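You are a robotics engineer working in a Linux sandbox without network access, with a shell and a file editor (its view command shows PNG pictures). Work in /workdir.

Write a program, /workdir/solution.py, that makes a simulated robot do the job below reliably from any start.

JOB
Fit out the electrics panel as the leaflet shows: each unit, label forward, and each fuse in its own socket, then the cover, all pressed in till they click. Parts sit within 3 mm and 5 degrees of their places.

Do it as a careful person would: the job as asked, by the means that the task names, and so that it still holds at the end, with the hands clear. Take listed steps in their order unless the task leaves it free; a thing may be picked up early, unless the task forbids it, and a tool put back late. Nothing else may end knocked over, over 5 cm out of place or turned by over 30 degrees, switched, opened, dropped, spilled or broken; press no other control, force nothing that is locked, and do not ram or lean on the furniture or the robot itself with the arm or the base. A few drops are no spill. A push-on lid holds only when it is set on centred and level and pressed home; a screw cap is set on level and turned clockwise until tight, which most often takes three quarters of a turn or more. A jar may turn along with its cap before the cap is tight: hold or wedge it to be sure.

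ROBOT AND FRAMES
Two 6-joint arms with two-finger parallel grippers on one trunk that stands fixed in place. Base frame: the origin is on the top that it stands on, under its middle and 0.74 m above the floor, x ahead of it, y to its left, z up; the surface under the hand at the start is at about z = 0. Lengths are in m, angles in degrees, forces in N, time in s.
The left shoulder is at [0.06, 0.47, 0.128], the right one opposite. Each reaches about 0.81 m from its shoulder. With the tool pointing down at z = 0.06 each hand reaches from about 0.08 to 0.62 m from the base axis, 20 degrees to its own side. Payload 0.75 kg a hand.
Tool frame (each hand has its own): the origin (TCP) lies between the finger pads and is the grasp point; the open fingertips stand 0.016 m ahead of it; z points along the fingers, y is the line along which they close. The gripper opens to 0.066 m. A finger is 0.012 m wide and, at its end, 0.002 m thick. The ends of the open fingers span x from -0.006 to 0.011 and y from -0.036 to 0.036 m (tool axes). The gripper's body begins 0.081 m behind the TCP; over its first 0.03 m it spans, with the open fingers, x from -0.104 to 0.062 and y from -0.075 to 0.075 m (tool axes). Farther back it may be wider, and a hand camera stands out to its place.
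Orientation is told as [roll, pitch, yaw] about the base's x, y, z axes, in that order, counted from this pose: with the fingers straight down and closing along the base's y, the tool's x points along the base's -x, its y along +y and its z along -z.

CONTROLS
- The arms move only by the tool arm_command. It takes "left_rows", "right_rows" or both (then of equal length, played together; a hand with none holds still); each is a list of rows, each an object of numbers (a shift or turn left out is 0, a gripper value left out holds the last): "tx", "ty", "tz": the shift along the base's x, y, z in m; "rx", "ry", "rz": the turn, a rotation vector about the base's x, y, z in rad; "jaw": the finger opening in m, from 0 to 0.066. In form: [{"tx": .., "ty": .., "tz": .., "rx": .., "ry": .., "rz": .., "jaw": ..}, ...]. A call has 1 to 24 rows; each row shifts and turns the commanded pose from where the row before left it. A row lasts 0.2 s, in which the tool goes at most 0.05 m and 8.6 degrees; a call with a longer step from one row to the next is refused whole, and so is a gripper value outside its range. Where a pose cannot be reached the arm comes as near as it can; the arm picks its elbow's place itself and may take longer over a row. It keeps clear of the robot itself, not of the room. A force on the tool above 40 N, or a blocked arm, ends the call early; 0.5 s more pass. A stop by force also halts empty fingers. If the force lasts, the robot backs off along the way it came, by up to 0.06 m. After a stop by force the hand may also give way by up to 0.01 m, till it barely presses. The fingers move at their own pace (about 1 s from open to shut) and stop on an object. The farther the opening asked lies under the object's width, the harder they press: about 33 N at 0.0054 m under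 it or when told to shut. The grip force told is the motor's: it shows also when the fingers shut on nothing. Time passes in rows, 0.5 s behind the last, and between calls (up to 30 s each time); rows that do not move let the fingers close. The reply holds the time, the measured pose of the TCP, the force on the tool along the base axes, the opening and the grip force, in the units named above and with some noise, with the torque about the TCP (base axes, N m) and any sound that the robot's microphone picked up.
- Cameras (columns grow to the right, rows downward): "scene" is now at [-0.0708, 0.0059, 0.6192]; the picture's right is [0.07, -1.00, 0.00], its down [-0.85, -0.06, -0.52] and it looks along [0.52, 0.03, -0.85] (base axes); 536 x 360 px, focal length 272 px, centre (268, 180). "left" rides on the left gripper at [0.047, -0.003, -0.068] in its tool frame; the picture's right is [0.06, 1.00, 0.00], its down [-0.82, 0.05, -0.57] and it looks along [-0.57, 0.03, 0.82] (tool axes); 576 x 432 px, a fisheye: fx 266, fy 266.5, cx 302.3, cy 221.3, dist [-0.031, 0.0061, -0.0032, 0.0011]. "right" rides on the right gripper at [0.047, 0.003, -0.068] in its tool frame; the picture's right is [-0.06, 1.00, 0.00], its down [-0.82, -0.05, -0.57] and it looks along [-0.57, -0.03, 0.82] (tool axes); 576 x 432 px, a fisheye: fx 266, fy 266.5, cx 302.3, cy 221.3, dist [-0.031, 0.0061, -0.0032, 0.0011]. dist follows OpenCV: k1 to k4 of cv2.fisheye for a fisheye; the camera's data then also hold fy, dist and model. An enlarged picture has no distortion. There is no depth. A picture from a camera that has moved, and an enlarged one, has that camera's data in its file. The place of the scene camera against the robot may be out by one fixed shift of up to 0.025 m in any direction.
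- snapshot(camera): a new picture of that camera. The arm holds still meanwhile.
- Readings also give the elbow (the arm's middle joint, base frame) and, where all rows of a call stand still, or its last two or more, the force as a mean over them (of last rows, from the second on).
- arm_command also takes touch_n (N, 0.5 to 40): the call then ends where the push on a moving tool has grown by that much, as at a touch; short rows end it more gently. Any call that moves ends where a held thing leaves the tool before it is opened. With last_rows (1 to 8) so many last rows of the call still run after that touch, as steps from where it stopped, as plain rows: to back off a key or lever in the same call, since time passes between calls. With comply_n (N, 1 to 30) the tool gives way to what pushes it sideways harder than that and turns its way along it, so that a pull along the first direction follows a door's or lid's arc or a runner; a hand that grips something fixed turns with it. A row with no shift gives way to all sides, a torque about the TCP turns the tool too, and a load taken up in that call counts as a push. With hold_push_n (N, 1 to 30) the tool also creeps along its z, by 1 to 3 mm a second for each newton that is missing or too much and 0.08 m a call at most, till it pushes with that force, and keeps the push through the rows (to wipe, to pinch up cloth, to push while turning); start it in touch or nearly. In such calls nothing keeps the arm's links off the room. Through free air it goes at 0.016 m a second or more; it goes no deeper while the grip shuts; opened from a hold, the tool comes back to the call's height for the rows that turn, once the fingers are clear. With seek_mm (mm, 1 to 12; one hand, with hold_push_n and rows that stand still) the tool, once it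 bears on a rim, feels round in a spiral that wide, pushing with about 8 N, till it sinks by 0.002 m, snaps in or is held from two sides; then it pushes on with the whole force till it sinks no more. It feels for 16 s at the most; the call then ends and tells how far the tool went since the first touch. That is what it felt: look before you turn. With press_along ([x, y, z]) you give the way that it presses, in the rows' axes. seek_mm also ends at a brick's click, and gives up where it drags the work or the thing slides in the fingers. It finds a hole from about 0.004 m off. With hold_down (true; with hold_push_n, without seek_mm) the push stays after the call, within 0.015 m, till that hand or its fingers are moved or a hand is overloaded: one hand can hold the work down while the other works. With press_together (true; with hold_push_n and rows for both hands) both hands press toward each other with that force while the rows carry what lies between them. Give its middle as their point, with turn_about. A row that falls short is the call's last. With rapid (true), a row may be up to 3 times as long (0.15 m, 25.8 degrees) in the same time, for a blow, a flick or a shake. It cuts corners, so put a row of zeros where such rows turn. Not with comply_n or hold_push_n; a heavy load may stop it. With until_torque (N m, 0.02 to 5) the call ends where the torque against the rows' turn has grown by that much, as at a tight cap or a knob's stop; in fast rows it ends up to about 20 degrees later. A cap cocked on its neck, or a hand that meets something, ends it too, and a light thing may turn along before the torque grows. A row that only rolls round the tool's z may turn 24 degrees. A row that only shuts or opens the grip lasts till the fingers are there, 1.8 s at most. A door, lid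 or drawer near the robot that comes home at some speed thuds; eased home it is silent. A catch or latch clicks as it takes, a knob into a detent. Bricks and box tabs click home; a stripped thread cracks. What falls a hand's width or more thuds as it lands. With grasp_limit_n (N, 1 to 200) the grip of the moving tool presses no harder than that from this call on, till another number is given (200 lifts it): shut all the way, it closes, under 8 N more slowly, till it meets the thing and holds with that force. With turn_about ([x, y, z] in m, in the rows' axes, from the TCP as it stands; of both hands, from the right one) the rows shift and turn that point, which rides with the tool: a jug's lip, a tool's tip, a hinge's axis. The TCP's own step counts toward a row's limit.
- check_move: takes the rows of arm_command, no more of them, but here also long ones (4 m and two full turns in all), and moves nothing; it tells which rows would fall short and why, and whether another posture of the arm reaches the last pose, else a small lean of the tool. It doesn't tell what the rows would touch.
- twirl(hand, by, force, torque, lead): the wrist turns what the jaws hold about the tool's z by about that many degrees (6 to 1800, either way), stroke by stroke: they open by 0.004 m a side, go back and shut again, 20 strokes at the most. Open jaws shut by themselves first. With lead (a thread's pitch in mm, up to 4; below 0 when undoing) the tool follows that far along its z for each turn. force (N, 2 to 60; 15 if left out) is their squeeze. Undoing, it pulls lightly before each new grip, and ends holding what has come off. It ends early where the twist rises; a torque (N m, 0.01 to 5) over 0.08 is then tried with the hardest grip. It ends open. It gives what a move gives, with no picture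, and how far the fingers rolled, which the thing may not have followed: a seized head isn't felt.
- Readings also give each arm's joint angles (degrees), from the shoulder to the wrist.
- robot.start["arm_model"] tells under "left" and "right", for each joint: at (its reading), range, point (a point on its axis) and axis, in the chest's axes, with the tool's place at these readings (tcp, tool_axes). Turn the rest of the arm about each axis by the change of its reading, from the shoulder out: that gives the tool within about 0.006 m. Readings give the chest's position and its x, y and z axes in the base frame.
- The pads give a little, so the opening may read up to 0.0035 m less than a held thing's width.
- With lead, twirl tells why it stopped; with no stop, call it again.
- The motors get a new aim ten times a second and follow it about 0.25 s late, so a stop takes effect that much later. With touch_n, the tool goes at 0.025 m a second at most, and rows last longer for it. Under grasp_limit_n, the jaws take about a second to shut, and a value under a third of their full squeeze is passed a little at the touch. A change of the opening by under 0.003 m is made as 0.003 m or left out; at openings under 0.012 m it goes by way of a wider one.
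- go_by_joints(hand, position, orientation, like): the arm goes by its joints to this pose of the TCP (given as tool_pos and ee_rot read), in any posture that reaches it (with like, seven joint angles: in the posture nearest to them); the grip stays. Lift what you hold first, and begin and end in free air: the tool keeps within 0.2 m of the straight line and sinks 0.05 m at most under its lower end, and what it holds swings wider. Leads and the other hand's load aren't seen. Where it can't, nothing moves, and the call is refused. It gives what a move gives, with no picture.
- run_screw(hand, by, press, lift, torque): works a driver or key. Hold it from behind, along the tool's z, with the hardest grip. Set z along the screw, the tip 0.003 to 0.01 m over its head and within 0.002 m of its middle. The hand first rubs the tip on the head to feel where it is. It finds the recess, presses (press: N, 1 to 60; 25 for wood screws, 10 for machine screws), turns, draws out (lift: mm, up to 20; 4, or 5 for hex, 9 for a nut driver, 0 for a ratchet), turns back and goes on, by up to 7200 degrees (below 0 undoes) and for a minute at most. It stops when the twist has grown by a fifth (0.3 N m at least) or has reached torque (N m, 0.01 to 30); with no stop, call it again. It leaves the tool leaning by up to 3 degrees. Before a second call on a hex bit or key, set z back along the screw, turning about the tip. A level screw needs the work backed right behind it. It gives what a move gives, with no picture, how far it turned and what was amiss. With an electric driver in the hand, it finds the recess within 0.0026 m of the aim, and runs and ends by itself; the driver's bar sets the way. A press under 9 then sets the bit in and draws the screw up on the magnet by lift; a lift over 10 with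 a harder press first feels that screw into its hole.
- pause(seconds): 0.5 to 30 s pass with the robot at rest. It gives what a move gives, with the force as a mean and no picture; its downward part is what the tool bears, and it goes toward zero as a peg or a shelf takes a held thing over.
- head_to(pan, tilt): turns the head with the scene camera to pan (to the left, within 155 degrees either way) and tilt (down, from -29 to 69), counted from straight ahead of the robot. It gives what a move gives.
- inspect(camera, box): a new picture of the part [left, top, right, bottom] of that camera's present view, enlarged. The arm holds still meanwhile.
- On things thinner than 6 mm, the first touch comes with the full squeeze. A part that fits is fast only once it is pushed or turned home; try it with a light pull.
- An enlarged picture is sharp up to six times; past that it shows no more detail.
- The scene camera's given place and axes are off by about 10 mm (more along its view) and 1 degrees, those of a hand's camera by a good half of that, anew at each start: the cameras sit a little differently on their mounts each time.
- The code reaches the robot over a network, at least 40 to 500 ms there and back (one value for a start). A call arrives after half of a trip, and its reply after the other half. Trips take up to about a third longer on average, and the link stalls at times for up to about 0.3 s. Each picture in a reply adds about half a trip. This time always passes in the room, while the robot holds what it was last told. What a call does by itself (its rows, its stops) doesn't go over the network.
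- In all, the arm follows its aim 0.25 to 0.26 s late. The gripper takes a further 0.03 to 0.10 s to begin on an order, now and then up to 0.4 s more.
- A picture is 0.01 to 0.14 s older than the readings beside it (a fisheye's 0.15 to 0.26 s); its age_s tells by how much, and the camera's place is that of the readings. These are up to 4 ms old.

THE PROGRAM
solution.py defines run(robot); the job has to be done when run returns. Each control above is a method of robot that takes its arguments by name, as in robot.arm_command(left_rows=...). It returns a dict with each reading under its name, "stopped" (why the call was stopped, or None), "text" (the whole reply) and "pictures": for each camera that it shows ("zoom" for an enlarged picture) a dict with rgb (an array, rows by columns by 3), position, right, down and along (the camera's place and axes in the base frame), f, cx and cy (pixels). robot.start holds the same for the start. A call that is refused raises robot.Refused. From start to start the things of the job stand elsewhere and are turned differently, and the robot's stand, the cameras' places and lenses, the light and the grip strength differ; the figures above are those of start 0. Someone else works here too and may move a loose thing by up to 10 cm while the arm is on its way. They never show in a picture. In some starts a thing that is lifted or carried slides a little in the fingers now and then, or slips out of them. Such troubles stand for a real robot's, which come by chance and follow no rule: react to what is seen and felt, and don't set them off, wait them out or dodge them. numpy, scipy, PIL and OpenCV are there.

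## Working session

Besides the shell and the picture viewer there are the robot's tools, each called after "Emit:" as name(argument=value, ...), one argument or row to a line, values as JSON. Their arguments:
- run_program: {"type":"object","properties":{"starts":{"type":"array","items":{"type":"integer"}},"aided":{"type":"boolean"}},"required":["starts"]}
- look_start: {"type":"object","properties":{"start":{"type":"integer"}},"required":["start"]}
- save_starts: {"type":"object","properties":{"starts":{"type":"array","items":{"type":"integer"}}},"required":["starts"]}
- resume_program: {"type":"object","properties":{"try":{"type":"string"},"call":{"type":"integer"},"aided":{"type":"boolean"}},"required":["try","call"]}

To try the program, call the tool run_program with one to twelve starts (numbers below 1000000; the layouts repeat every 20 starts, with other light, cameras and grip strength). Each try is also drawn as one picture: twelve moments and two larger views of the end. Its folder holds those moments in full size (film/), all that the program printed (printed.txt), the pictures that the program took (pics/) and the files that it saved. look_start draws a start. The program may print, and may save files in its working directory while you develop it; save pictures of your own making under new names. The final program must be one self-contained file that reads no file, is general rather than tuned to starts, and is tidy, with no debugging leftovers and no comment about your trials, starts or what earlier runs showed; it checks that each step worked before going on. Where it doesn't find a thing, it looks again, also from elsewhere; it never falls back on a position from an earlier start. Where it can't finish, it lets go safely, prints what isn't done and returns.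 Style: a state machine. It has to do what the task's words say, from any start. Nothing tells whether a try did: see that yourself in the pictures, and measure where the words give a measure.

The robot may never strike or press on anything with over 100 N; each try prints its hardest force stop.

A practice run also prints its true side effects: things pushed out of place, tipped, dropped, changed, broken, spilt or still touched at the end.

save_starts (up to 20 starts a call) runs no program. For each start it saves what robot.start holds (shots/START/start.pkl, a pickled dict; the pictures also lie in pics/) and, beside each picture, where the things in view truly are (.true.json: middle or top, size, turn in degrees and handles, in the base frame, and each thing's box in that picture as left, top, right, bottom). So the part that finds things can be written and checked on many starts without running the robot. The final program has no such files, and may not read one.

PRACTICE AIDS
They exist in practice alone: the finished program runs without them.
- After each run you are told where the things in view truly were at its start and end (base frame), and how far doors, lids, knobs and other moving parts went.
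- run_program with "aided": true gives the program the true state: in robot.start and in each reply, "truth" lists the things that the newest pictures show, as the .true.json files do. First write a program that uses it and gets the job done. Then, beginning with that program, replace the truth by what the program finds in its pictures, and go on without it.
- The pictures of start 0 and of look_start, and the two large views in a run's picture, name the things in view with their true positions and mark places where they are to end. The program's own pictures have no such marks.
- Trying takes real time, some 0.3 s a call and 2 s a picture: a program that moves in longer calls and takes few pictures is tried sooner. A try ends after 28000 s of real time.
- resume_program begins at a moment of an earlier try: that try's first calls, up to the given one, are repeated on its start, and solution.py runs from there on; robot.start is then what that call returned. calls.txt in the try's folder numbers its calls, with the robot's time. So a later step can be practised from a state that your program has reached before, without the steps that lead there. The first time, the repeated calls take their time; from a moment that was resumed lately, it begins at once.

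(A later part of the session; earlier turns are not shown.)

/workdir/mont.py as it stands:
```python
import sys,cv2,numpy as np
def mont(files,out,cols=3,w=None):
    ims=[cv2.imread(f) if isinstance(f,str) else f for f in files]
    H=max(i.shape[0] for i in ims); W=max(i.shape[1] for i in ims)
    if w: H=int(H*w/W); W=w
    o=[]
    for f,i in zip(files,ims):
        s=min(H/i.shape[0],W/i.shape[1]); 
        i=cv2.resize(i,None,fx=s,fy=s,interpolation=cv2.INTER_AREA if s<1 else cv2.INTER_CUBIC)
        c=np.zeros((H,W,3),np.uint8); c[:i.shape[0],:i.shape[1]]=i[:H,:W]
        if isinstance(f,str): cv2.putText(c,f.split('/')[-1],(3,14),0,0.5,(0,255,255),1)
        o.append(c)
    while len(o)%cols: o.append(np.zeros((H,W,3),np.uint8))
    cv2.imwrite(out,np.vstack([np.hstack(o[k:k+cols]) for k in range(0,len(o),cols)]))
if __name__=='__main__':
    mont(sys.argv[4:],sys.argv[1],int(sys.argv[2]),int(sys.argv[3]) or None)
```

```bash
cd /workdir && sed -n 420,530p src/i_job.py; cat src/h_holds.py; cat src/g_paths.py
```

```text
        taker.part, taker.engaged, giver.part, giver.engaged = part, False, None, True
        self.holds = self.holds[1:]
        self.withdraw(giver, width + 0.02)
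        self.park(giver)
        return State.INSPECT

    def insert(self):
        part, arm = self.part, self.holder
        self.park(self.rig.other(arm))
        seat = self.align(arm)
        if seat is None:
            return State.INSPECT
        self.rig.clicked, self.presses = False, 0
        self.lower(arm, arm.held[:3, 3], seat[:3, 3], part.travel)
        left = self.push(arm, arm.held[:3, 3], seat[:3, 3], part.travel)
        note_scene(self.rig, part.seat[:3, 3])
        note_truth(part, arm.tool() @ arm.held)
        if not self.rig.clicked and left > 0.6 * part.travel:
            raise Trouble(f"the {part.name} missed its socket")
        self.in_socket, self.places[part] = True, part.seat
        self.withdraw(arm, just_free(self.holds[0].width))
        return State.CHECK

    def check(self):
        part, arm = self.part, self.holds[0].arm
        arm.set_jaw(OPEN)
        seat = self.sight_seat(arm)
        view = arm.look_at(apply(seat, part.middle), 1.5 * part.radius)
        view.T = part.seat @ inv(seat) @ view.T
        known = self.known(view, part)
        fit = fit_pose([view], part.shape, part.seat, known, (part.seat, weights((1, 1, 4), 2)), (24, 12, 6, 3), 5.0, part.clear)
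        distance, turned = gap(fit.T, part.seat)
        note("check", self.rig.clicked, fit.score, tw(inv(part.seat) @ fit.T))
        note_truth(part, fit.T)
        note_view("check", view, [(part.shape, fit.T)], known, part.clear)
        if (self.rig.clicked or self.presses) and fit.score > 0.2 and distance < 0.003 and turned < 5:
            self.fitted.append(part)
            return State.CHOOSE
        if self.presses < 2 and turned < 10:
            return State.PRESS
        self.in_socket = False
        raise Trouble(f"the {part.name} doesn't sit right")

    def press(self):
        """Pushes a part that stands in its socket home with the shut fingertips."""
        part, arm = self.part, self.holds[0].arm
        self.presses += 1
        top = EZ * part.shape.high[2]
        poses = np.array([hand_pose(apply(part.seat, top), yaw, (lean, 0)) @ shift(*-FINGERTIP)
                          for yaw in range(0, 360, 15) for lean in (0, 15 * arm.chain.sign)])
        costs = reach_costs(arm, [poses, shift(z=HOVER) @ poses], 15) + lean_costs(poses, 25, 50) + np.abs(arm.posture(poses) - arm.q).mean(1)
        T = poses[np.argmin([cost + crowding(arm, T, 0, self.things(part)) for T, cost in zip(poses, costs)])]
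        self.travel(arm, arm.posture(shift(z=part.travel + 0.015) @ T))
        goal = apply(self.sight_seat(arm), top)
        arm.set_jaw(0)
        self.lower(arm, FINGERTIP, goal, 0.6 * part.travel)
        self.push(arm, FINGERTIP, goal, np.inf)
        self.withdraw(arm, 0)
        return State.CHECK

    def put_down(self):
        """Lays the held part on a free spot of the board."""
        part, arm = self.part, self.holder
        obstacles, grip = self.things() + self.rig.other(arm).bodies(), inv(arm.held)
        sides = [turn(EX, 90 * k) for k in range(4)] + [turn(EY, 90), turn(EY, -90)]
        poses = np.array([shift(x, y, (BOARD_TOP + 1.5) * MM - apply(side, part.shape.corners - part.middle)[:, 2].min())
                          @ turn(EZ, yaw) @ side @ shift(*-part.middle) for side in sides for yaw in range(0, 360, 30)
                          for x in np.arange(-0.09, 0.1, 0.03) for y in np.arange(-0.25, 0.26, 0.025) if abs(y) > 0.14])
        costs = reach_costs(arm, [poses @ grip, poses @ grip @ shift(z=-STANDOFF)], 15) + lean_costs(poses @ grip, 40, 85)
        for T in poses[np.argsort(costs)[:np.isfinite(costs).sum()]]:
            if clearance((part.shape, T), obstacles[2:], 0.015) >= 0.015 and np.isfinite(crowding(arm, T @ grip, OPEN, obstacles)):
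                self.travel(arm, arm.posture(shift(z=0.04) @ T @ grip))
                arm.engaged = True
                arm.creep(apply(arm.held, part.middle), apply(T, part.middle), 0.002)
                self.places[part] = T
                break
        else:
            self.park(self.rig.other(arm))
            self.travel(arm, arm.posture(hand_pose((-0.05, -0.22 * arm.chain.sign, 0.09))))
        self.withdraw(arm, wide_enough(self.holds[0].width))
        return State.RECOVER

    def recover(self):
        """Gets the hands clear, and takes up the work at the step that suits how things stand."""
        if self.holder and (self.holder.engaged and self.rig.clicked and gap(self.holder.cargo()[0][1], self.part.seat)[0] < 0.008):
            self.in_socket, self.places[self.part] = True, self.part.seat
        for arm in sorted(self.rig.arms, key=lambda arm: bool(arm.part)):
            if arm.part and (self.in_socket or not gripping(arm.opening, self.holds[0].width)):
                arm.part = None
            if arm.engaged and arm.part:
                arm.relax()
                self.lift(arm)
            elif arm.engaged:
                self.withdraw(arm, max(arm.opening + 0.01, 0.013))
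        if not self.calibrated:
            return State.SET_UP if self.attempts < 3 else State.DONE
        if self.holder:
            return State.INSPECT if self.attempts < ATTEMPTS and self.attempts_in_hand < ATTEMPTS_IN_HAND else State.PUT_DOWN
        if self.attempts >= ATTEMPTS or self.part in self.fitted:
            return State.CHOOSE
        return State.CHECK if self.in_socket else State.FIND

    def finish(self):
        self.park(*self.rig.arms)
        return State.DONE


def run(robot):
    Job(robot).run()


# ---------------------------------------------------------------- choosing how to hold a part

CONTACT = np.array([3.5, 0, 12]) * MM
STANDOFF, HOVER = 0.055, 0.03
Hold = collections.namedtuple("Hold", "arm grip width")


def wide_enough(width):
    """The opening with which the fingers go round a part."""
    return min(width + 0.014, OPEN)


def just_free(width):
    """The opening with which the fingers leave a fitted part."""
    return max(width + 0.007, 0.013)


def gripping(opening, width):
    """Whether an opening is that of fingers shut on a part of this width."""
    return max(width - 0.005, 0.0008) < opening < width + 0.003


@functools.cache
def grips_of(part):
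    """All grips on a part: the tool's poses in its frame, the widths between the fingers and how poor each is."""
    half = np.r_[part.half_size, np.ptp(part.heights) / 2]
    centre, folds = EZ * part.heights.mean(), len(part.twins)
    slack = np.where(half > 0.003, half - np.minimum(0.0065, 0.75 * half), 0.0028) * (1, not part.round, 1)
    steps = [np.linspace(-s, s, 2 * int(np.ceil(s / 0.011)) + 1) for s in slack]
    axes = [k for k in range(3 if part.clear else 2 if folds == 2 else 1) if half[k] < 0.03]
    grips = []
    for twin, k, sign, a in itertools.product(part.twins[:folds // 2], axes, (1, -1), np.arange(24) * 15 * DEG):
        i, j = (k + 1) % 3, (k + 2) % 3
        across, u, v = np.eye(3)[[k, i, j]]
        along = np.cos(a) * u + np.sin(a) * v
        R = np.c_[np.cross(sign * across, along), sign * across, along]
        for du, dv in itertools.product(steps[i], steps[j]):
            G = twin @ pose(R, centre + du * u + dv * v - R @ CONTACT)
            depth = CONTACT[2] - apply(inv(G), part.shape.corners)[:, 2].min()
            ahead = (du * u + dv * v) @ along
            poor = (du ** 2 + dv ** 2) / 0.02 ** 2 + max(ahead, 0) / 0.02 + 1.5 * (k == 2 or min(half[i], half[j]) < 0.003)
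            if depth < 0.06:
                grips.append((G, 2 * half[k], poor))
    return [np.array(column) for column in zip(*grips)]


def hand_balls(grips, widths):
    """Balls that stand in for the hand at each of these grips: their centres and radii."""
    finger = [(2, side * 0.7 * r, z, r, side) for side in (1, -1) for z, r in ((13, 5), (4, 7), (-9, 11), (-28, 17), (-56, 25))]
    palm = [(0, 45, -97, 35, 0), (0, -45, -97, 35, 0), (0, 0, -125, 48, 0), (43, 0, -76, 30, 0), (-86, 0, -117, 40, 0)]
    balls = np.array(finger + palm)
    centres = balls[:, :3] * MM + (widths[:, None] / 2 + 0.003)[..., None] * balls[:, 4:] * EY
    return centres @ grips[:, :3, :3].transpose(0, 2, 1) + grips[:, None, :3, 3], balls[:, 3] * MM


def handover_costs(grips, widths, sides, givers, takers):
    """For each giver and taker among the holds, how awkward it is to have both hands on the part."""
    (a, radii), (b, _) = (hand_balls(grips[some], widths[some]) for some in (givers, takers))
    room = np.full((len(givers), len(takers)), np.inf)
    for i, j in itertools.product(range(len(radii)), repeat=2):
        room = np.minimum(room, cdist(a[:, i], b[:, j]) - radii[i] - radii[j])
    apart = np.arccos(np.clip(grips[givers, :3, 2] @ grips[takers, :3, 2].T, -1, 1)) / DEG
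    costs = 2 + (np.maximum(0.007 - room, 0) / 0.005) ** 2 + ((apart - 100) / 50) ** 2
    return np.where((room > -0.002) & (sides[givers, None] != sides[takers]), costs, np.inf)


def reach_costs(arm, poses, comfort):
    """How near an arm comes to the ends of its range on the way through these tool poses."""
    least = np.min([leeway(arm.posture(T)) for T in poses], 0)
    return np.where(least > 1, (1.5 * np.maximum(1 - least / comfort, 0)) ** 2, np.inf)


def lean_costs(T, usual, most):
    lean = np.arccos(np.clip(-T[:, 2, 2], -1, 1)) / DEG
    return np.where(lean < most, (lean / usual) ** 2, np.inf)


def crowding(arm, T, opening, obstacles):
    """The cost of how near a hand comes to the obstacles at a pose and on its way there."""
    room = 0.006
    for back in (0, 0.025):
        hand, *rest = arm.bodies(arm.posture(T @ shift(z=-back)), opening)
        room = clearance(hand, obstacles, room)
        if room < 0.001:
            return np.inf
    room = room_for(rest + arm.bodies(arm.posture(T), opening)[1:], obstacles, room + 0.008) - 0.008
    return ((0.006 - room) / 0.0035) ** 2 if room > 0.001 else np.inf


@functools.cache
def air():
    """Poses of all turns at some places in the free air in front of the panel."""
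    places = itertools.product((-0.15, -0.11), (-0.07, 0, 0.07), (0.13, 0.18, 0.24))
    return np.array([pose(R, place) for place in places for R in Rotation.random(1500, 0).as_matrix()])


def pose_in_air(part, holds, obstacles, costs=0.0):
    """A pose of a part in free air that suits all these holds at once, or None."""
    poses = air() @ shift(*-part.middle)
    costs = costs + poses[:, 2, 3] / 0.15
    for arm, grip, _ in holds:
        T = poses @ grip
        costs = costs + reach_costs(arm, [T, T @ shift(z=-STANDOFF)][:len(holds)], 25) + np.abs(arm.posture(T) - arm.q).mean(1)
        costs[T[:, 2, 3] - 0.13 * T[:, 2, 2] < 0.1] = np.inf
    for k in np.argsort(costs)[:min(50, np.isfinite(costs).sum())]:
        arms = [arm.bodies(arm.posture(poses[k] @ grip), wide_enough(width)) for arm, grip, width in holds]
        if all(room_for(bodies, obstacles, 0.025) >= 0.025 for bodies in arms) and (
                len(arms) == 1 or all(room_for(a[1:], b, 0.008) >= 0.008 for a, b in (arms, arms[::-1]))):
            return poses[k]
    return None


def plan_holds(rig, part, place, present, obstacles, failed):
    """The best series of holds that takes a part to its seat, from a place or from a present hold, with its cost."""
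    grips, widths, poor = (np.concatenate([column, column]) for column in grips_of(part))
    sides = np.repeat([0, 1], len(grips) // 2)
    for arm, grip, _ in failed:
        same = (sides == rig.arms.index(arm)) & ((grips[:, :3, :3] * grip[:3, :3]).sum((1, 2)) > 2.7)
        poor = poor + 1.5 * same
    if present:
        grips, widths, poor = np.r_[grips, [present.grip]], np.r_[widths, present.width], np.r_[poor, 0]
        sides = np.r_[sides, rig.arms.index(present.arm)]
    first, last = np.full((2, len(grips)), np.inf)
    for side, arm in enumerate(rig.arms):
        mine = sides == side
        T = part.seat @ grips[mine]
        last[mine] = lean_costs(T, 25, 50) + reach_costs(arm, [T, shift(z=part.travel + HOVER) @ T], 15)
        if not present:
            T = place @ grips[mine]
            first[mine] = lean_costs(T, 40, 65) + reach_costs(arm, [T, T @ shift(z=-STANDOFF), shift(z=0.04) @ T], 10)
    if present:
        first[-1] = 0
    starts, ends = (np.argsort(cost + poor)[:min(600, np.isfinite(cost).sum())] for cost in (first, last))
    middles = np.argsort(poor, kind="stable")[:600]
    if not len(starts) or not len(ends):
        return np.inf, []
    one, to_middle, from_middle = (handover_costs(grips, widths, sides, *pair)
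                                   for pair in ((starts, ends), (starts, middles), (middles, ends)))
    tried = set()

    def hold(n):
        return Hold(rig.arms[sides[n]], grips[n], widths[n])

    def similar(nodes, n):
        return (sides[nodes] == sides[n]) & ((grips[nodes, :3, :3] * grips[n, :3, :3]).sum((1, 2)) > 2.99)

    def fresh(*check):
        return check not in tried and not tried.add(check)

    for _ in range(1500):
        begin, end = (first + poor)[starts], (last + poor)[ends]
        direct, single = first + last + poor, begin[:, None] + one + end
        i, j = np.unravel_index(single.argmin(), single.shape)
        options = [(direct.min(), [direct.argmin()], []), (single[i, j], [starts[i], ends[j]], [(one, starts, ends)])]
        if min(direct.min(), single[i, j]) > 8:
            into, out = begin[:, None] + to_middle, from_middle + end
            double = into.min(0) + poor[middles] + out.min(1)
            m = double.argmin()
            options.append((double[m], [starts[into[:, m].argmin()], middles[m], ends[out[m].argmin()]],
                            [(to_middle, starts, middles), (from_middle, middles, ends)]))
        cost, nodes, links = min(options, key=lambda option: option[0])
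        a, z = nodes[0], nodes[-1]
        if not np.isfinite(cost):
            break
        if not present and fresh("pick", a):
            first[a] += crowding(hold(a).arm, place @ grips[a], wide_enough(widths[a]), obstacles) - 0.3
        elif fresh("fit", z):
            last[z] += min(crowding(hold(z).arm, shift(z=short * part.travel) @ part.seat @ grips[z], just_free(widths[z]), obstacles)
                           + 4 * short for short in (0, 0.45)) - 0.3
        else:
            for (costs, givers, takers), m, n in zip(links, nodes, nodes[1:]):
                if fresh("meet", m, n) and pose_in_air(part, [hold(m), hold(n)], obstacles) is None:
                    costs[np.ix_(similar(givers, m), similar(takers, n))] = np.inf
                    break
            else:
                note("plan", part.name, cost, len(tried), first[a], last[z], poor[nodes], [(hold(n).arm.side, grips[n][:3, 2], grips[n][:3, 1], apply(grips[n], CONTACT) / MM) for n in nodes])
                return cost, [hold(n) for n in nodes]
    return np.inf, []


# ---------------------------------------------------------------- moving through the room

def room_for(bodies, obstacles, enough):
    """The gap between some bodies and the obstacles, but no more than enough."""
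    for body in bodies:
        enough = clearance(body, obstacles, enough)
        if enough < 0:
            break
    return enough


def find_route(arm, goal, obstacles, margin):
    """Postures that lead an arm to a goal with a margin to the obstacles, or None."""
    def room_at(q, enough):
        return room_for(arm.bodies(q) + arm.cargo(q), obstacles, enough)

    ends = [(arm.tool(q), room_at(q, margin)) for q in (arm.q, goal)]
    nodes = [arm.q, goal]

    @functools.cache
    def passable(i, j):
        probe = arm.tool(np.linspace(nodes[i], nodes[j], 7))
        count = int(6 * np.max([np.array(gap(a, b)) / (0.018, 7) for a, b in zip(probe, probe[1:])])) + 1
        for k in sorted(range(1, count + 1), key=lambda k: k * 0.618 % 1):
            q = nodes[i] + (nodes[j] - nodes[i]) * k / count
            needed = min([margin] + [room - 0.001 + 0.1 * gap(arm.tool(q), T)[0] for T, room in ends])
            if room_at(q, max(needed, 0)) < needed:
                return False
        return True

    def length(way):
        return sum(np.linalg.norm((nodes[a] - nodes[b]) * (3, 3, 2, 1, 1, 0.5)) for a, b in zip(way, way[1:]))

    if passable(0, 1):
        return [goal]
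    random = np.random.default_rng(0)
    home = apply(arm.rig.base, (0.2, -0.25 * arm.chain.sign, 0.24))
    spots = [shift(z=dz) @ T for T, _ in ends for dz in (0.04, 0.1)]
    spots += [shift(*0.06 * unit(home - T[:3, 3])) @ T @ shift(z=-dz) for T, _ in ends for dz in (0, 0.05)]
    spots += [pose(arm.tool(arm.q + (goal - arm.q) * part)[:3, :3], home + random.normal(0, 0.06, 3))
              for part in np.linspace(0, 1, 11)]
    for T in spots:
        q = np.clip(arm.posture(T), JOINT_LOW, JOINT_HIGH)
        if room_at(q, margin) >= margin:
            nodes.append(q)
    ways = [(0, *via, 1) for count in (1, 2, 3) for via in itertools.permutations(range(2, len(nodes)), count)]
    for way in sorted(ways, key=lambda way: length(way) + 0.3 * len(way)):
        if all(passable(a, b) for a, b in zip(way, way[1:])):
            return [nodes[k] for k in way[1:] for _ in range(2)][:-1]
    return None
```

```bash
cd /workdir && cat src/a_head.py src/b_shape.py src/c_models.py src/c_parts.py
```

```text
"""Fits out the electrics panel: four units, three fuses and the fuse cover.

Cameras and parts are located by fitting solid models to the edges in enlarged pictures. The world
frame is that of the panel: origin on the table under its middle, x away from its labelled front.
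"""
import collections
import copy
import enum
import functools
import itertools
import re

import cv2
import numpy as np
from scipy.optimize import least_squares
from scipy.sparse import csr_matrix
from scipy.spatial import ConvexHull
from scipy.spatial.distance import cdist
from scipy.spatial.transform import Rotation

MM = 0.001
DEG = np.pi / 180
EX, EY, EZ = np.eye(3)


# ---------------------------------------------------------------- rigid motions

def unit(v):
    v = np.asarray(v, float)
    return v / np.maximum(np.linalg.norm(v, axis=-1, keepdims=True), 1e-12)


def rot(vector):
    return cv2.Rodrigues(np.asarray(vector, float).reshape(3, 1))[0]


def rotvec(matrix):
    return Rotation.from_matrix(matrix[:3, :3]).as_rotvec()


def pose(rotation=None, place=(0, 0, 0)):
    T = np.eye(4)
    if rotation is not None:
        T[:3, :3] = rotation
    T[:3, 3] = place
    return T


def shift(x=0.0, y=0.0, z=0.0):
    return pose(None, (x, y, z))


def turn(axis, degrees):
    return pose(rot(np.asarray(axis) * degrees * DEG))


def inv(T):
    return pose(T[:3, :3].T, -T[:3, :3].T @ T[:3, 3])


def apply(T, points):
    return np.asarray(points) @ T[:3, :3].T + T[:3, 3]


def twist(x):
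    """The motion of a shift x[:3] and a turn x[3:]."""
    return pose(rot(x[3:]), x[:3])


def untwist(T):
    return np.r_[T[:3, 3], rotvec(T)]


def gap(A, B):
    """Distance (m) and angle (degrees) between two poses."""
    return np.linalg.norm(A[:3, 3] - B[:3, 3]), np.linalg.norm(rotvec(inv(A) @ B)) / DEG


def angle(a, b):
    return np.arccos(np.clip(unit(a) @ unit(b), -1, 1)) / DEG


def area(x0, x1, y0, y1):
    return [(x, y, z) for x in (x0, x1) for y in (y0, y1) for z in (0, 0.03)]


def on_table(eye, point):
    """Where the line of sight through a point meets the table."""
    return eye + (point - eye) * eye[2] / (eye[2] - point[2])


def weights(shift_mm, turn_deg):
    """Information matrix of a pose known to these tolerances (one number or one for each axis)."""
    sigma = np.r_[np.broadcast_to(shift_mm, 3) * MM, np.broadcast_to(turn_deg, 3) * DEG]
    return np.diag(sigma ** -2.0)


def adjoint(T):
    """Takes a small motion told in frame T to the same motion told in T's parent frame."""
    R, p = T[:3, :3], T[:3, 3]
    A = np.zeros((6, 6))
    A[:3, :3] = A[3:, 3:] = R
    A[:3, 3:] = np.cross(p, R.T).T
    return A


# ---------------------------------------------------------------- solid models

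class Solid:
    """A convex piece of a model: the hull of its corners (mm), in one colour."""

    def __init__(self, corners, colour, trust=1.0):
        self.corners = np.asarray(corners, float) * MM
        self.colour, self.trust = np.asarray(colour, float), trust
        hull = ConvexHull(self.corners)
        _, first, face = np.unique(np.round(hull.equations, 6) + 0.0, axis=0, return_index=True, return_inverse=True)
        self.planes = hull.equations[first]
        face = face.ravel()
        self.edges = []
        for i, around in enumerate(hull.neighbors):
            for k, j in enumerate(around):
                if i < j and face[i] != face[j]:
                    a, b = self.corners[np.delete(hull.simplices[i], k)]
                    self.edges.append(np.r_[a, b, self.planes[face[i], :3], self.planes[face[j], :3], trust])


def prism(outline, z0, z1, colour, trust=1.0):
    return Solid([(x, y, z) for x, y in outline for z in (z0, z1)], colour, trust)


def box(x0, x1, y0, y1, z0, z1, colour, trust=1.0):
    return prism(itertools.product((x0, x1), (y0, y1)), z0, z1, colour, trust)


def rounded(x, y, half_x, half_y, radius, steps=4):
    """Outline of a rectangle with round corners, or of a circle."""
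    points = []
    for quarter, (sx, sy) in enumerate(((1, 1), (-1, 1), (-1, -1), (1, -1))):
        for a in (quarter + np.linspace(0, 1, steps + 1)) * np.pi / 2:
            points.append((x + sx * (half_x - radius) + radius * np.cos(a),
                           y + sy * (half_y - radius) + radius * np.sin(a)))
    return np.unique(np.round(points, 9), axis=0)


class Shape:
    """A rigid body made of solids. Edges of solids with no trust only hide others."""

    def __init__(self, solids):
        self.solids = solids
        self.planes = np.vstack([s.planes for s in solids]).astype(np.float32)
        counts = [len(s.planes) for s in solids]
        self.first = np.cumsum([0] + counts[:-1])
        self.owner = np.repeat(np.arange(len(solids)), counts)
        self.colours = np.array([s.colour for s in solids])
        self.corners = np.vstack([s.corners for s in solids])
        self.low, self.high = self.corners.min(0), self.corners.max(0)
        self.edges = np.array([e for s in solids for e in s.edges if s.trust > 0]).reshape(-1, 13)

    def dots(self):
        """Points along all edges, for telling how near another body is."""
        edges = np.array([e for s in self.solids for e in s.edges])
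        dots = [np.linspace(e[:3], e[3:6], int(min(np.linalg.norm(e[3:6] - e[:3]) / 0.004, 30)) + 2) for e in edges]
        dots = np.vstack(dots)
        return dots[np.unique(np.round(dots / 0.001), axis=0, return_index=True)[1]]

    def cast(self, origin, rays):
        """For rays from one origin: the distance to the first hit (inf if none) and the plane hit."""
        depth, plane = np.full(len(rays), np.inf), np.zeros(len(rays), int)
        with np.errstate(divide="ignore", invalid="ignore"):
            a, b = (self.low - 1e-5 - origin) / rays, (self.high + 1e-5 - origin) / rays
            near = np.flatnonzero(np.minimum(a, b).max(1) <= np.maximum(a, b).min(1))
            if len(near) == 0:
                return depth, plane
            height = self.planes[:, :3] @ origin.astype(np.float32) + self.planes[:, 3]
            slope = self.planes[:, :3] @ rays[near].T.astype(np.float32)
            t = -height[:, None] / slope
        entering = np.where(slope < 0, t, -np.inf)
        enter = np.maximum.reduceat(entering, self.first)
        leave = np.minimum.reduceat(np.where(slope > 0, t, np.inf), self.first)
        enter = np.where((enter <= leave) & (enter > 0), enter, np.inf)
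        solid, column = enter.argmin(0), np.arange(len(near))
        depth[near] = enter[solid, column]
        plane[near] = np.where(self.owner[:, None] == solid, entering, -np.inf).argmax(0)
        return depth, plane

    def distance(self, points):
        """About how far each point lies outside the body; negative inside."""
        return np.maximum.reduceat(self.planes[:, :3] @ points.T.astype(np.float32) + self.planes[:, 3:], self.first).min(0)


def clearance(body, others, enough):
    """The gap between a (shape, pose) pair and the nearest of the others, but no more than enough."""
    gap_left = enough
    for other in others:
        M = inv(other[1]) @ body[1]
        a, b = body[0], other[0]
        centre, half = apply(M, (a.low + a.high) / 2), np.abs(M[:3, :3]) @ (a.high - a.low) / 2
        if (np.abs(centre - (b.low + b.high) / 2) > half + (b.high - b.low) / 2 + gap_left).any():
            continue
        for dots, shape in ((apply(M, a.dots), b), (apply(inv(M), b.dots), a)):
            reach = max(gap_left, 0)
            dots = dots[((dots > shape.low - reach) & (dots < shape.high + reach)).all(1)]
            if len(dots):
                gap_left = min(gap_left, float(shape.distance(dots).min()))
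    return gap_left


def trace(bodies, origin, rays):
    """Casts rays at (shape, pose) pairs. Gives the distance, body, colour and normal of each first hit."""
    depth, which = np.full(len(rays), np.inf), np.full(len(rays), -1)
    colour, normal = np.zeros((len(rays), 3)), np.zeros((len(rays), 3))
    for k, (shape, T) in enumerate(bodies):
        R = T[:3, :3]
        d, plane = shape.cast((origin - T[:3, 3]) @ R, rays @ R)
        hit = d < depth
        plane = plane[hit]
        depth[hit], which[hit] = d[hit], k
        colour[hit] = shape.colours[shape.owner[plane]]
        normal[hit] = shape.planes[plane, :3] @ R.T
    return depth, which, colour, normal



# ---------------------------------------------------------------- the things in the room (mm)

WOOD, BROWN, GREY, SLATE, NAVY = (185, 150, 105), (115, 75, 45), (130, 130, 132), (85, 85, 90), (65, 88, 120)
IVORY, BLACK, RUBBER, PAPER = (225, 220, 208), (45, 45, 47), (38, 38, 40), (215, 210, 205)
RED, BLUE, YELLOW, ORANGE = (210, 60, 55), (60, 110, 210), (230, 200, 50), (225, 120, 50)
BOARD_TOP, DECK_TOP, SOCKET_TOP = 14, 40, 53
HERE = np.eye(4)


def collar(x, y, half_x, half_y, wall, z0, z1, colour, chamfer=0.0, slot=0.0):
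    """Four walls round a hole, the front one with a slot for a key."""
    profile = [(0, z0), (0, z1), (wall, z0), (wall - chamfer, z1), (wall, z1 - chamfer)]
    sides = [((1, 1), (1, -1)), ((1, 1), (-1, 1)), ((1, -1), (-1, -1))] + ([] if slot else [((-1, 1), (-1, -1))])
    walls = [[(x + i * (half_x - d), y + j * (half_y - d), z) for d, z in profile for i, j in side] for side in sides]
    if slot:
        walls += [[(x - half_x + d, y + j * v, z) for d, z in profile for v in (slot, half_y - d)] for j in (1, -1)]
    return [Solid(corners, colour) for corners in walls]


def slab(x, y, half_x, half_y, z0, z1, colour, trust=1.0):
    return box(x - half_x, x + half_x, y - half_y, y + half_y, z0, z1, colour, trust)


def make_panel():
    solids = [prism(rounded(0, 0, 70, 112, 8), BOARD_TOP, 23.8, NAVY), prism(rounded(0, 0, 61, 104, 5), 23, DECK_TOP, SLATE, 0),
              box(60, 71, -35, 98, 22, 38, BLACK, 0), slab(-22, -36, 16.5, 42.5, DECK_TOP, 44.7, BLACK, 0.5),
              prism(rounded(-22, -36, 14, 40, 2, 2), DECK_TOP, 51.9, BLACK, 0.5)]
    for x, y, half_x, half_y in ((30, 62, 10.5, 18.5), (30, -14, 11.5, 14.5), (30, -74, 12.5, 12.5), (-26, 68, 9, 11.5)):
        solids += collar(x, y, half_x, half_y, 3.2, DECK_TOP, SOCKET_TOP, IVORY, 1.2, 2.4)
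    for y, colour in ((-10, RED), (-36, BLUE), (-62, YELLOW)):
        solids += [slab(-22, y, 10.4, 3.7, 51, 51.95, IVORY), slab(-48, y, 5.5, 9, DECK_TOP - 1, DECK_TOP + 0.1, colour)]
    return Shape(solids)


TABLE = (Shape([box(-600, 500, -750, 750, -40, 0, GREY, 0)]), HERE)
BOARD = (Shape([slab(0, 0, 139.6, 299.7, 0, BOARD_TOP - 0.4, WOOD)]), HERE)
PANEL = (make_panel(), HERE)
NESTS = [(Shape(collar(*nest, 5.2, BOARD_TOP - 0.4, 26.7, BROWN)), HERE)
         for nest in ((60, 180, 16.1, 16.8), (-15, 245, 15.1, 17.1), (60, -205, 20.8, 15.1), (-25, -255, 13.8, 13.6))]
HOLDERS = [(Shape(collar(x, y, 12.8, 6.1, 5.2, BOARD_TOP - 0.4, 25.9, BROWN)), HERE) for x, y in ((-80, -160), (-15, 165), (-80, -205))]
STANDS = [shift(*(holder.low + holder.high)[:2] / 2, 0.0195) for holder, _ in HOLDERS]
FIXTURES = [TABLE, BOARD, PANEL] + NESTS + HOLDERS
STATION = Shape([solid for shape, _ in FIXTURES for solid in shape.solids])
LEAFLET = Shape([Solid([(x + d, y, z) for x, z in ((0, 0), (135, 265)) for y in (-210, 210) for d in (0, 3)], PAPER)])
MAST = Solid([(x, y, z) for x, z in ((-100, 0), (22, 0), (22, 130), (-10, 340), (-100, 340)) for y in (-22, 22)], BLACK, 0)
TRUNK = [Shape([MAST, prism(rounded(0, 0, 50, 50, 50, 3), 0, 20, BLACK, 0)])] + [
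    Shape([prism(rounded(60, y, 112, 112, 66, 1), 0, 20, BLACK, 0), prism(rounded(60, y, 72, 72, 72, 3), 0, 110, BLACK, 0)])
    for y in (-470, 470)]


def finger_solids(opening):
    solids = []
    for side in (1, -1):
        tip = [(x, y, 16) for x in (-1.5, 8.5) for y in (-0.1, 1.5)] + [(x, y, -35) for x in (-20.6, 18.2) for y in (5.1, 24.6)]
        root = [(x, y, z) for x0, x1, z in ((-22, 19, -32), (-29, 31, -48), (-26, 28, -62), (-25, 20, -81))
                for x in (x0, x1) for y in (4.6 if z > -40 else 1.5, 25)]
        for corners, trust in ((tip, 1), (root, 0)):
            solids.append(Solid([(x, side * (y + opening / 2), z) for x, y, z in corners], RUBBER, trust))
    return solids


@functools.lru_cache(maxsize=None)
def fingers_at(tenths):
    return Shape(finger_solids(tenths / 10))


def fingers(opening):
    """The two fingers in the tool frame at an opening in m."""
    return fingers_at(int(round(opening / MM * 10)))


PALM = Shape([box(-26, 26, -75, 75, -112, -81, RUBBER, 0), box(-35, 30, -38, 38, -150, -100, RUBBER, 0),
              box(20, 66, -16, 16, -95, -58, RUBBER, 0), box(-114, -58, -27, 27, -142, -92, RUBBER, 0),
              box(-75, -20, -18, 18, -148, -112, RUBBER, 0)])
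# The upper arm, the two halves of the forearm and the wrist, each in the frame of the joint that it follows.
LINKS = {1: Shape([box(-25, 25, -32, 32, 130, 320, RUBBER, 0)]), 2: Shape([box(-25, 25, -32, 32, -25, 200, RUBBER, 0)]),
         3: Shape([box(-24, 24, -42, 42, 0, 118, RUBBER, 0)]), 4: Shape([box(-35, 35, -32, 32, -18, 65, RUBBER, 0)])}


ALLOY, CLEAR, STEEL, COBALT = (140, 140, 145), (140, 142, 144), (170, 170, 170), (65, 105, 190)


def bevelled(half_x, half_y, z0, z1, bevel, colour):
    return Solid([(i * (half_x - a), j * (half_y - b), z) for i in (1, -1) for j in (1, -1)
                  for a, b, c in bevel * (1 - np.eye(3)) for z in (z0 + c, z1 - c)], colour)


def plug(half_x, half_y):
    """A plug with its key rib in front."""
    corners = [(i * (half_x - d), j * (half_y - d), z) for i in (1, -1) for j in (1, -1) for d, z in ((1, -0.2), (0, 0.8), (0, 12.5))]
    return [Solid(corners, IVORY), box(-half_x - 2.3, -half_x + 1, -1.5, 1.5, 1, 12.5, IVORY)]


def label(depth, half_y, z0, z1):
    return box(-depth - 0.15, -depth + 0.5, -half_y, half_y, z0, z1, PAPER)


class Part:
    """A thing to be fitted. Its frame lies in the middle of its underside, with z up and the label toward -x.

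    half_size and heights give the body that the fingers may take (mm); folds is the number of turns about z
    in which that body looks the same.
    """

    def __init__(self, name, colour, solids, seat, half_size, heights, folds=2, keyed=False, travel=12):
        self.name, self.colour, self.shape, self.keyed = name, colour, Shape(solids), keyed
        self.seat, self.travel = shift(*np.array(seat) * MM), travel * MM
        self.half_size, self.heights = np.array(half_size) * MM, np.array(heights) * MM
        self.twins = [turn(EZ, 360 * k / folds) for k in range(folds)]
        self.middle = (self.shape.low + self.shape.high) / 2
        self.radius = np.linalg.norm(self.shape.corners - self.middle, axis=1).max()
        self.clear, self.round = colour == CLEAR, folds > 4
        self.stands = [] if keyed or self.clear else STANDS
        self.flip = shift(*self.middle) @ turn(EY, 180) @ shift(*-self.middle)


def make_parts():
    fins = [slab(0, y, 12, 1.08, 12, 52, ALLOY, 1 if abs(y) > 20 else 0.4) for y in range(-21, 22, 6)]
    can = Solid([(x, y, z) for r, z in ((15, 12), (15, 42), (13, 44)) for x, y in rounded(0, 0, r, r, r, 7)], ORANGE)
    parts = [
        Part("ignition unit", COBALT, [bevelled(12, 28, 12, 56, 1.0, COBALT), label(12, 22, 28, 44)] + plug(7.1, 15.1),
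             (30, 62, 41), (12, 28), (12, 56), keyed=True),
        Part("voltage regulator", ALLOY, fins + [slab(0, 0, 8, 21, 12, 52, ALLOY), label(12, 10, 30, 40)] + plug(8.1, 11.1),
             (30, -14, 41), (12, 22), (12, 52), keyed=True),
        Part("starter relay", BLACK, [bevelled(14, 14, 12, 40, 1.0, BLACK), label(14, 11.1, 22, 34.2)] + plug(9.1, 9.1),
             (30, -74, 41), (14, 14), (12, 40), 4, keyed=True),
        Part("flasher relay", ORANGE, [can] + plug(5.6, 8.1), (-26, 68, 41), (15, 15), (12, 44), 12, keyed=True)]
    for name, colour, y in (("red", RED, -10), ("blue", BLUE, -36), ("yellow", YELLOW, -62)):
        solids = [slab(0, 0, 9.45, 2.45, 6.55, 19.45, colour), slab(0, 0, 7, 0.4, 0, 7, STEEL, 0.5)]
        parts.append(Part(name + " fuse", colour, solids, (-22, y, 45.5), (9.5, 2.5), (6.5, 19.5), travel=6.5))
    cover = Part("fuse cover", CLEAR, [slab(0, 0, 16.5, 42.5, 0, 24, CLEAR)], (-22, -36, 45), (16.5, 42.5), (0, 24), travel=7)
    return parts + [cover]


PARTS = make_parts()
# The strokes of the word FLASH on the round unit's top, in mm to the right and upward.
STROKES = (((-8.8, -1.5), (-8.8, 1.75), (-6.5, 1.75)), ((-8.8, 0.1), (-6.6, 0.1)), ((-5.3, 1.9), (-5.3, -1.4), (-3, -1.4)),
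           ((-2, -1.5), (-0.55, 1.8), (0.9, -1.5)), ((-1.5, -0.4), (0.4, -0.4)),
           ((4.3, 1.2), (3.2, 1.8), (2.1, 1.1), (3.2, 0.2), (4.4, -0.6), (3.2, -1.4), (2, -0.8)),
           ((5.9, 1.9), (5.9, -1.5)), ((8.7, 1.9), (8.7, -1.5)), ((5.9, 0.2), (8.7, 0.2)))
LETTERING = np.vstack([np.linspace(a, b, 6) for stroke in STROKES for a, b in itertools.pairwise(stroke)])[:, ::-1] * (1, -1)
```

```bash
cd /workdir && cat src/d_vision3.py src/e_kinematics.py dev/core.py
```

```text
def find_leaflet(view):
    """The pose of the leaflet, which stands behind the station."""
    fits = []
    for x, y in itertools.product((0.14, 0.19), (-0.12, 0, 0.12)):
        outline = Outline(view, LEAFLET, shift(x, y), FIXTURES, 3)
        for _, offset in best_shifts(slide(view, outline, 24, 2), 2, 3):
            T = shift(*on_table(view.T[:3, 3], apply(swing(view, outline.pixels.mean(0), offset), (x, y, 0))))
            fit = fit_pose([view], LEAFLET, T, FIXTURES, (T, weights((30, 30, 0.5), (0.1, 2, 5))), (10, 5, 3))
            rim = Outline(view, LEAFLET, fit.T, FIXTURES, 3)
            step = (view.sample((rim.pixels + 2 * rim.normal)[None]) - view.sample((rim.pixels - 2 * rim.normal)[None]))[0]
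            paler = (step * unit(rim.sides[:, 1] - rim.sides[:, 0])).sum(1)
            fits.append((fit.score + np.clip(paler / 80, 0, 1).mean(), fit.T))
    return max(fits, key=lambda f: f[0])[1]


def nearest_twin(part, T, like):
    """Of the poses of a part whose body looks as at T, the one that is most like another pose."""
    R = like[:3, :3].T @ T[:3, :3]
    if part.round:
        return T @ spin(2, np.arctan2(R[0, 1] - R[1, 0], R[0, 0] + R[1, 1]))
    turns = part.twins + [twin @ part.flip for twin in part.twins if part.clear]
    return T @ max(turns, key=lambda twin: np.trace(R @ twin[:3, :3]))


def find_key(part, T, view, known):
    """Which way a unit's key and label point, by where pale pixels show. Gives its pose and how clear that is."""
    patch = patch_for(part, view, apply(T, part.middle), known)
    eye, pixels = patch.T[:3, 3], pixel_grid(patch, 2).reshape(-1, 2)
    rays, seen = patch.rays(pixels), tones(patch.smooth)[::2, ::2].reshape(-1, 3)
    free = trace(known, eye, rays)[0] > np.linalg.norm(apply(T, part.middle) - eye) + part.radius
    fits = [refine(part, T @ twin, patch, known, False) for twin in part.twins] if part.round else []
    poses = [fit.T for fit in fits] or [T @ twin for twin in part.twins]
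    hits = [trace([(part.shape, P)], eye, rays) for P in poses]
    body = np.array([(colour == part.colour).all(1) for _, _, colour, _ in hits]) & free
    pale = np.array([which == 0 for _, which, _, _ in hits]) & ~body & free
    if min(pale.all(0).sum(), body.all(0).sum()) < 20:
        return T, 0.0
    dark, light = (np.median(seen[where.all(0)], 0) for where in (body, pale))
    paleness = np.clip((seen - dark) @ (light - dark) / ((light - dark) @ (light - dark)), 0, 1) - 0.5
    scores = (pale & body.any(0)) @ paleness
    best = scores.argmax()
    rivals = [k for k, P in enumerate(poses) if gap(P, poses[best])[1] > 45]
    margins = [(scores[best] - scores[k]) / (((pale[best] & body[k]) | (pale[k] & body[best])).sum() + 15) for k in rivals]
    note("key", part.name, scores, margins, dark, light)
    return poses[best], min(margins, default=0.0)


def read_lettering(part, T, view):
    """Turns the round unit about its axis to suit the word on its top. Gives its pose and how clear that is."""
    top = shift(z=part.heights[1])
    if angle(T[:3, 2], view.T[:3, 3] - apply(T @ top, np.zeros(3))) > 68:
        return T, 0.0
    grid = np.mgrid[-120:121, -120:121][::-1].transpose(1, 2, 0) * 0.1 * MM
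    face = view.sample(view.project(apply(T @ top, np.dstack([grid, grid[..., 0] * 0])))).sum(2) + 10
    ink = 1 - face / cv2.morphologyEx(face, cv2.MORPH_CLOSE, np.ones((21, 21), np.uint8))
    turns = spin(2, np.arange(720) * 0.5 * DEG)
    u, v = np.round(turns[:, :2, :2] @ LETTERING.T * 10 + 120).astype(int).transpose(1, 0, 2)
    scores = np.max([ink[v + dv, u + du].mean(1) for du in range(-14, 15, 2) for dv in range(-14, 15, 2)], 0)
    best = scores.argmax()
    rival = np.roll(scores, -best)[40:-40].max()
    note("lettering", best / 2, scores[best], rival)
    return T @ turns[best], (scores[best] - rival) / (scores[best] + 0.15)


def lift_shadows(view, colour):
    """A copy of a view in which all that has the hue of a vivid colour is lit up."""
    hue, seen = tones(colour)[:2], (tones(view.smooth) - view.cast)[..., :2]
    view = copy.copy(view)
    if hue @ hue > VIVID:
        along, across = np.moveaxis(seen @ np.array([hue, hue[::-1] * (1, -1)]).T / (hue @ hue), -1, 0)
        own = np.clip((along - 0.4) / 0.35, 0, 1) * np.clip(3 - 5 * np.abs(across) / np.maximum(along, 0.1), 0, 1)
        view.rgb = view.smooth = (view.smooth + 0.55 * own[..., None] * colour).astype(np.float32)
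    return view


def fit_held(part, view, known, thorough=False):
    """Fits the part that a view's own hand holds. It may have slid or swung between the fingers, but rarely far."""
    arm, view = view.arm, lift_shadows(view, part.colour) if part.stands else view
    T, A, pinch = arm.tool() @ arm.held, adjoint(arm.held), arm.tool() @ shift(*CONTACT)
    patch = patch_for(part, view, apply(T, part.middle), known)
    edge_on = part.stands and abs(arm.held[1, 1]) > 0.7

    def fitted(slide, reaches, play):
        start = pinch @ slide @ inv(pinch) @ T
        loose = A.T @ weights((play, 0.7, play), (0.3, 0.03, 0.3) if edge_on else (1.5, 2 * play, 1.5)) @ A
        fit = fit_pose([view], part.shape, start, known, (start, loose), reaches, 4.0, part.clear)
        distance, turned = gap(pinch, fit.T @ inv(T) @ pinch)
        fit.merit = fit.score + colour_match(part, fit.T, patch, known) - 6 * distance - (0.008 if edge_on else 0.002) * turned
        return fit

    slides = [HERE] + [shift(*0.005 * way) for way in (EX, -EX, EZ, -EZ)] + [turn(EY, a) for a in (-30, -14, 14, 30)]
    if thorough and not edge_on:
        found = [nearest_twin(part, fit.T, T) for fit in search_part(part, view, apply(T, part.middle), known, [], False)[:4]]
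        slides += [inv(pinch) @ P @ inv(T) @ pinch for P in found]
    fits = [fitted(HERE, (6, 3), 1)] + [fitted(slide, (28, 14, 7, 3), 5) for slide in slides]
    note("   slid?", [f.merit for f in fits])
    return max(fits, key=lambda fit: fit.merit)


# ---------------------------------------------------------------- arm kinematics

JOINT_AXES = (2, 1, 1, 2, 1, 2)
JOINT_PLACES = ((0, 0, 0), (0, 0, 0), (0.06, 0, 0.3), (0, 0, 0.2), (0, 0, 0.1), (0, 0, 0.105))
FLANGE_TO_TCP, WRIST_TO_TCP, FOREARM = 0.0947, 0.1997, 0.3
UPPER_ARM, CRANK = np.hypot(0.06, 0.3), np.arctan2(0.06, 0.3)
# The working range keeps off the joint stops, the stretched elbow and the straight wrist.
JOINT_LOW = np.array([-120, -85, 30, -160, 18, -168]) * DEG
JOINT_HIGH = np.array([120, 66, 168, 160, 121, 168]) * DEG
DOWN = np.diag([-1.0, 1.0, -1.0])


def spin(axis, angles):
    """Poses that turn about the y (1) or z (2) axis by each of the angles."""
    i, j = (2, 0) if axis == 1 else (0, 1)
    T = np.zeros(np.shape(angles) + (4, 4))
    T[..., axis, axis] = T[..., 3, 3] = 1
    T[..., i, i] = T[..., j, j] = np.cos(angles)
    T[..., j, i] = np.sin(angles)
    T[..., i, j] = -T[..., j, i]
    return T


class Chain:
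    """The six joints of one arm, in the base frame. Works on single postures and on arrays of them."""

    def __init__(self, side):
        self.sign = -1 if side == "left" else 1
        self.signs = np.array([self.sign, 1, 1, self.sign, 1, self.sign])
        self.shoulder = np.array([0.06, -0.47 * self.sign, 0.128])

    def frames(self, q):
        T, frames = pose(None, self.shoulder), []
        for k in range(6):
            step = spin(JOINT_AXES[k], self.signs[k] * q[..., k])
            step[..., :3, 3] = JOINT_PLACES[k]
            T = T @ step
            frames.append(T)
        return frames

    def tool(self, q):
        return self.frames(q)[-1] @ shift(z=FLANGE_TO_TCP)

    def jacobian(self, q):
        frames = self.frames(q)
        tcp = apply(frames[-1], (0, 0, FLANGE_TO_TCP))
        axes = np.array([F[:3, a] * s for F, a, s in zip(frames, JOINT_AXES, self.signs)])
        return np.c_[np.cross(axes, tcp - np.array(frames)[:, :3, 3]), axes].T

    def solve(self, T):
        """Joint angles with the elbow up and the wrist bent forward. Out of reach, the elbow is stretched."""
        wrist = T[..., :3, 3] - WRIST_TO_TCP * T[..., :3, 2] - self.shoulder
        heading, out = np.arctan2(wrist[..., 1], wrist[..., 0]), np.hypot(wrist[..., 0], wrist[..., 1])
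        bend = np.arccos(np.clip(((wrist ** 2).sum(-1) - UPPER_ARM ** 2 - FOREARM ** 2) / (2 * UPPER_ARM * FOREARM), -1, 1))
        lean = np.arctan2(out, wrist[..., 2]) - np.arctan2(FOREARM * np.sin(bend), UPPER_ARM + FOREARM * np.cos(bend))
        R = spin(1, -lean - bend) @ spin(2, -heading) @ T
        return self.signs * np.stack([heading, lean - CRANK, bend + CRANK, np.arctan2(R[..., 1, 2], R[..., 0, 2]),
                                      np.arccos(np.clip(R[..., 2, 2], -1, 1)), np.arctan2(R[..., 2, 1], -R[..., 2, 0])], -1)


def leeway(q):
    """How far (degrees) a posture lies inside the working range."""
    return np.minimum(q - JOINT_LOW, JOINT_HIGH - q).min(-1) / DEG


def hand_pose(place, yaw=0.0, lean=(0.0, 0.0)):
    """A tool pose with the fingers down, turned by yaw and then leant about x and y (degrees)."""
    return pose(rot(np.r_[lean, 0] * DEG) @ rot(EZ * yaw * DEG) @ DOWN, place)


def read_pose(reply, side):
    R = Rotation.from_euler("xyz", reply[side + "_ee_rot"], degrees=True).as_matrix() @ DOWN
    return pose(R, reply[side + "_tool_pos"])
import glob as _g, pickle, sys, os, time
for _f in sorted(_g.glob('/workdir/src/*.py')):
    exec(compile(open(_f).read(),_f,'exec'))
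np.set_printoptions(precision=2,suppress=True,linewidth=250)
sys.path.insert(0,'/workdir')
from mont import mont
def draw(view,bodies,others=(),scale=1.0,spacing=3,crop=None,see=False,gain=1.0):
    im=np.clip(view.rgb[:,:,::-1]*gain,0,255).astype(np.uint8)
    im=cv2.resize(im,None,fx=scale,fy=scale,interpolation=cv2.INTER_CUBIC)
    for k,(s,T) in enumerate(bodies):
        o=Outline(view,s,T,[b for j,b in enumerate(bodies) if j!=k]+list(others),spacing,see and k==0)
        for p in o.pixels:
            cv2.circle(im,tuple(int(x) for x in np.round(((p+0.5)*scale-0.5)*16)),10,[(0,255,0),(255,0,255),(0,255,255),(255,255,0),(0,0,255)][k%5],-1,cv2.LINE_AA,4)
    if crop is not None:
        c=view.project(crop[0])*scale; h=crop[1]
        im=cv2.getRectSubPix(im,(2*h,2*h),(float(round(c[0]))+.5,float(round(c[1]))+.5))
    return im
def tw(T):
    x=untwist(T); return np.r_[x[:3]/MM,x[3:]/DEG]
DEV=dict(n=0,t=0,truth={},x=None,log='log.txt',out=None,pics=True)
def _fmt(x):
    if isinstance(x,(float,np.floating)): return '%.2f'%x
    if isinstance(x,np.ndarray): return '['+' '.join('%.2f'%v if abs(v)<10 else '%.0f'%v for v in x.ravel())+']'
    if isinstance(x,(list,tuple)): return '('+' '.join(_fmt(v) for v in x)+')'
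    return str(x)
def note(*a):
    print('%3d'%DEV['n'],*[_fmt(x) for x in a],file=DEV['out'] or open(DEV['log'],'a'))
def note_reply(name,args,reply):
    DEV['n']+=1; DEV['t']=reply.get('time_s',DEV['t'])
    for t in reply.get('truth',()) or ():
        DEV['truth'][t['name']]=dict(t,n=DEV['n'])
        if t['name']=='electrics panel' and DEV['x'] is None: DEV['x']=min((0.2445,0.2945,0.3445),key=lambda x:abs(x-t['centre'][0]))
    odd=[l[:150] for l in reply.get('text','').split('\n') if l.startswith(('heard','stopped')) or ' short' in l or 'itself' in l]
    if odd: note('   TEXT',' | '.join(odd))
def note_truth(part,T,tag=''):
    t=DEV['truth'].get(part.name)
    if t and DEV['x'] and t['n']>=DEV['n']-1:
        c=np.array(t['centre'])-(DEV['x'],0,0)
        note('   truth',tag,part.name,'est-true',(apply(T,part.middle)-c)/MM,'tilt %.1f/%d'%(angle(T[:3,2],EZ),t['tilt']),'yaw %.1f/%d'%(np.degrees(np.arctan2(T[1,0],T[0,0])),t['yaw']),'true-seat',(c-apply(part.seat,part.middle))/MM)
def note_view(tag,view,bodies,others=(),see=False):
    if not DEV['pics']: return
    os.makedirs('dbg',exist_ok=True)
    im=draw(view,bodies,others,see=see,gain=1.25,spacing=7); cv2.putText(im,'%d %s'%(DEV['n'],tag),(3,18),0,.7,(0,255,255),2)
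    cv2.imwrite('dbg/%03d_%s.jpg'%(DEV['n'],tag.replace(' ','_')),im)
    pickle.dump(dict(rgb=view.rgb.astype(np.uint8),f=view.f,centre=view.centre,T=view.T,cast=view.cast,poses=[T for _,T in bodies],arm=(view.arm.tool(),view.arm.opening,view.arm.mount) if view.arm else None,truth=DEV['truth'],x=DEV['x']),open('dbg/%03d_%s.pkl'%(DEV['n'],tag.replace(' ','_')),'wb'))
def note_scene(rig,p):
    if not DEV['pics']: return
    v=rig.scene_view([p]); note_view('scene',v,[])

def _table():
    t={'part%d'%k:p for k,p in enumerate(PARTS)}
    t.update({'shape%d'%k:s for k,s in enumerate([b[0] for b in FIXTURES]+[LEAFLET]+TRUNK)}); return t
def note_state(job,state):
    note('=====',state.name,job.part and job.part.name,DEV['t'],'real %d'%(time.time()-DEV.setdefault('t0',time.time())))
    if DEV['out']: return
    os.makedirs('ckpt',exist_ok=True)
    ids={id(v):k for k,v in _table().items()}; ids[id(job.rig.robot)]='robot'
    job.rig.scene and job.rig.scene.maps.clear()
    class P(pickle.Pickler):
        def persistent_id(s,o): return ids.get(id(o))
    sc=job.rig.scene
    if sc: sc.rgb=sc.smooth=None
    lens=[a.lens for a in job.rig.arms]
    for a in job.rig.arms: a.lens=dict(a.lens,rgb=np.zeros(a.lens['rgb'].shape[:2]+(0,)))
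    with open('ckpt/%03d.pkl'%DEV['n'],'wb') as f: P(f).dump((job,state.name,{k:DEV[k] for k in ('n','x','truth')}))
def load_job(path,robot):
    t=dict(_table(),robot=robot)
    class U(pickle.Unpickler):
        def persistent_load(s,k): return t[k]
    job,state,d=U(open(path,'rb')).load(); DEV.update(d); return job,State[state]
```

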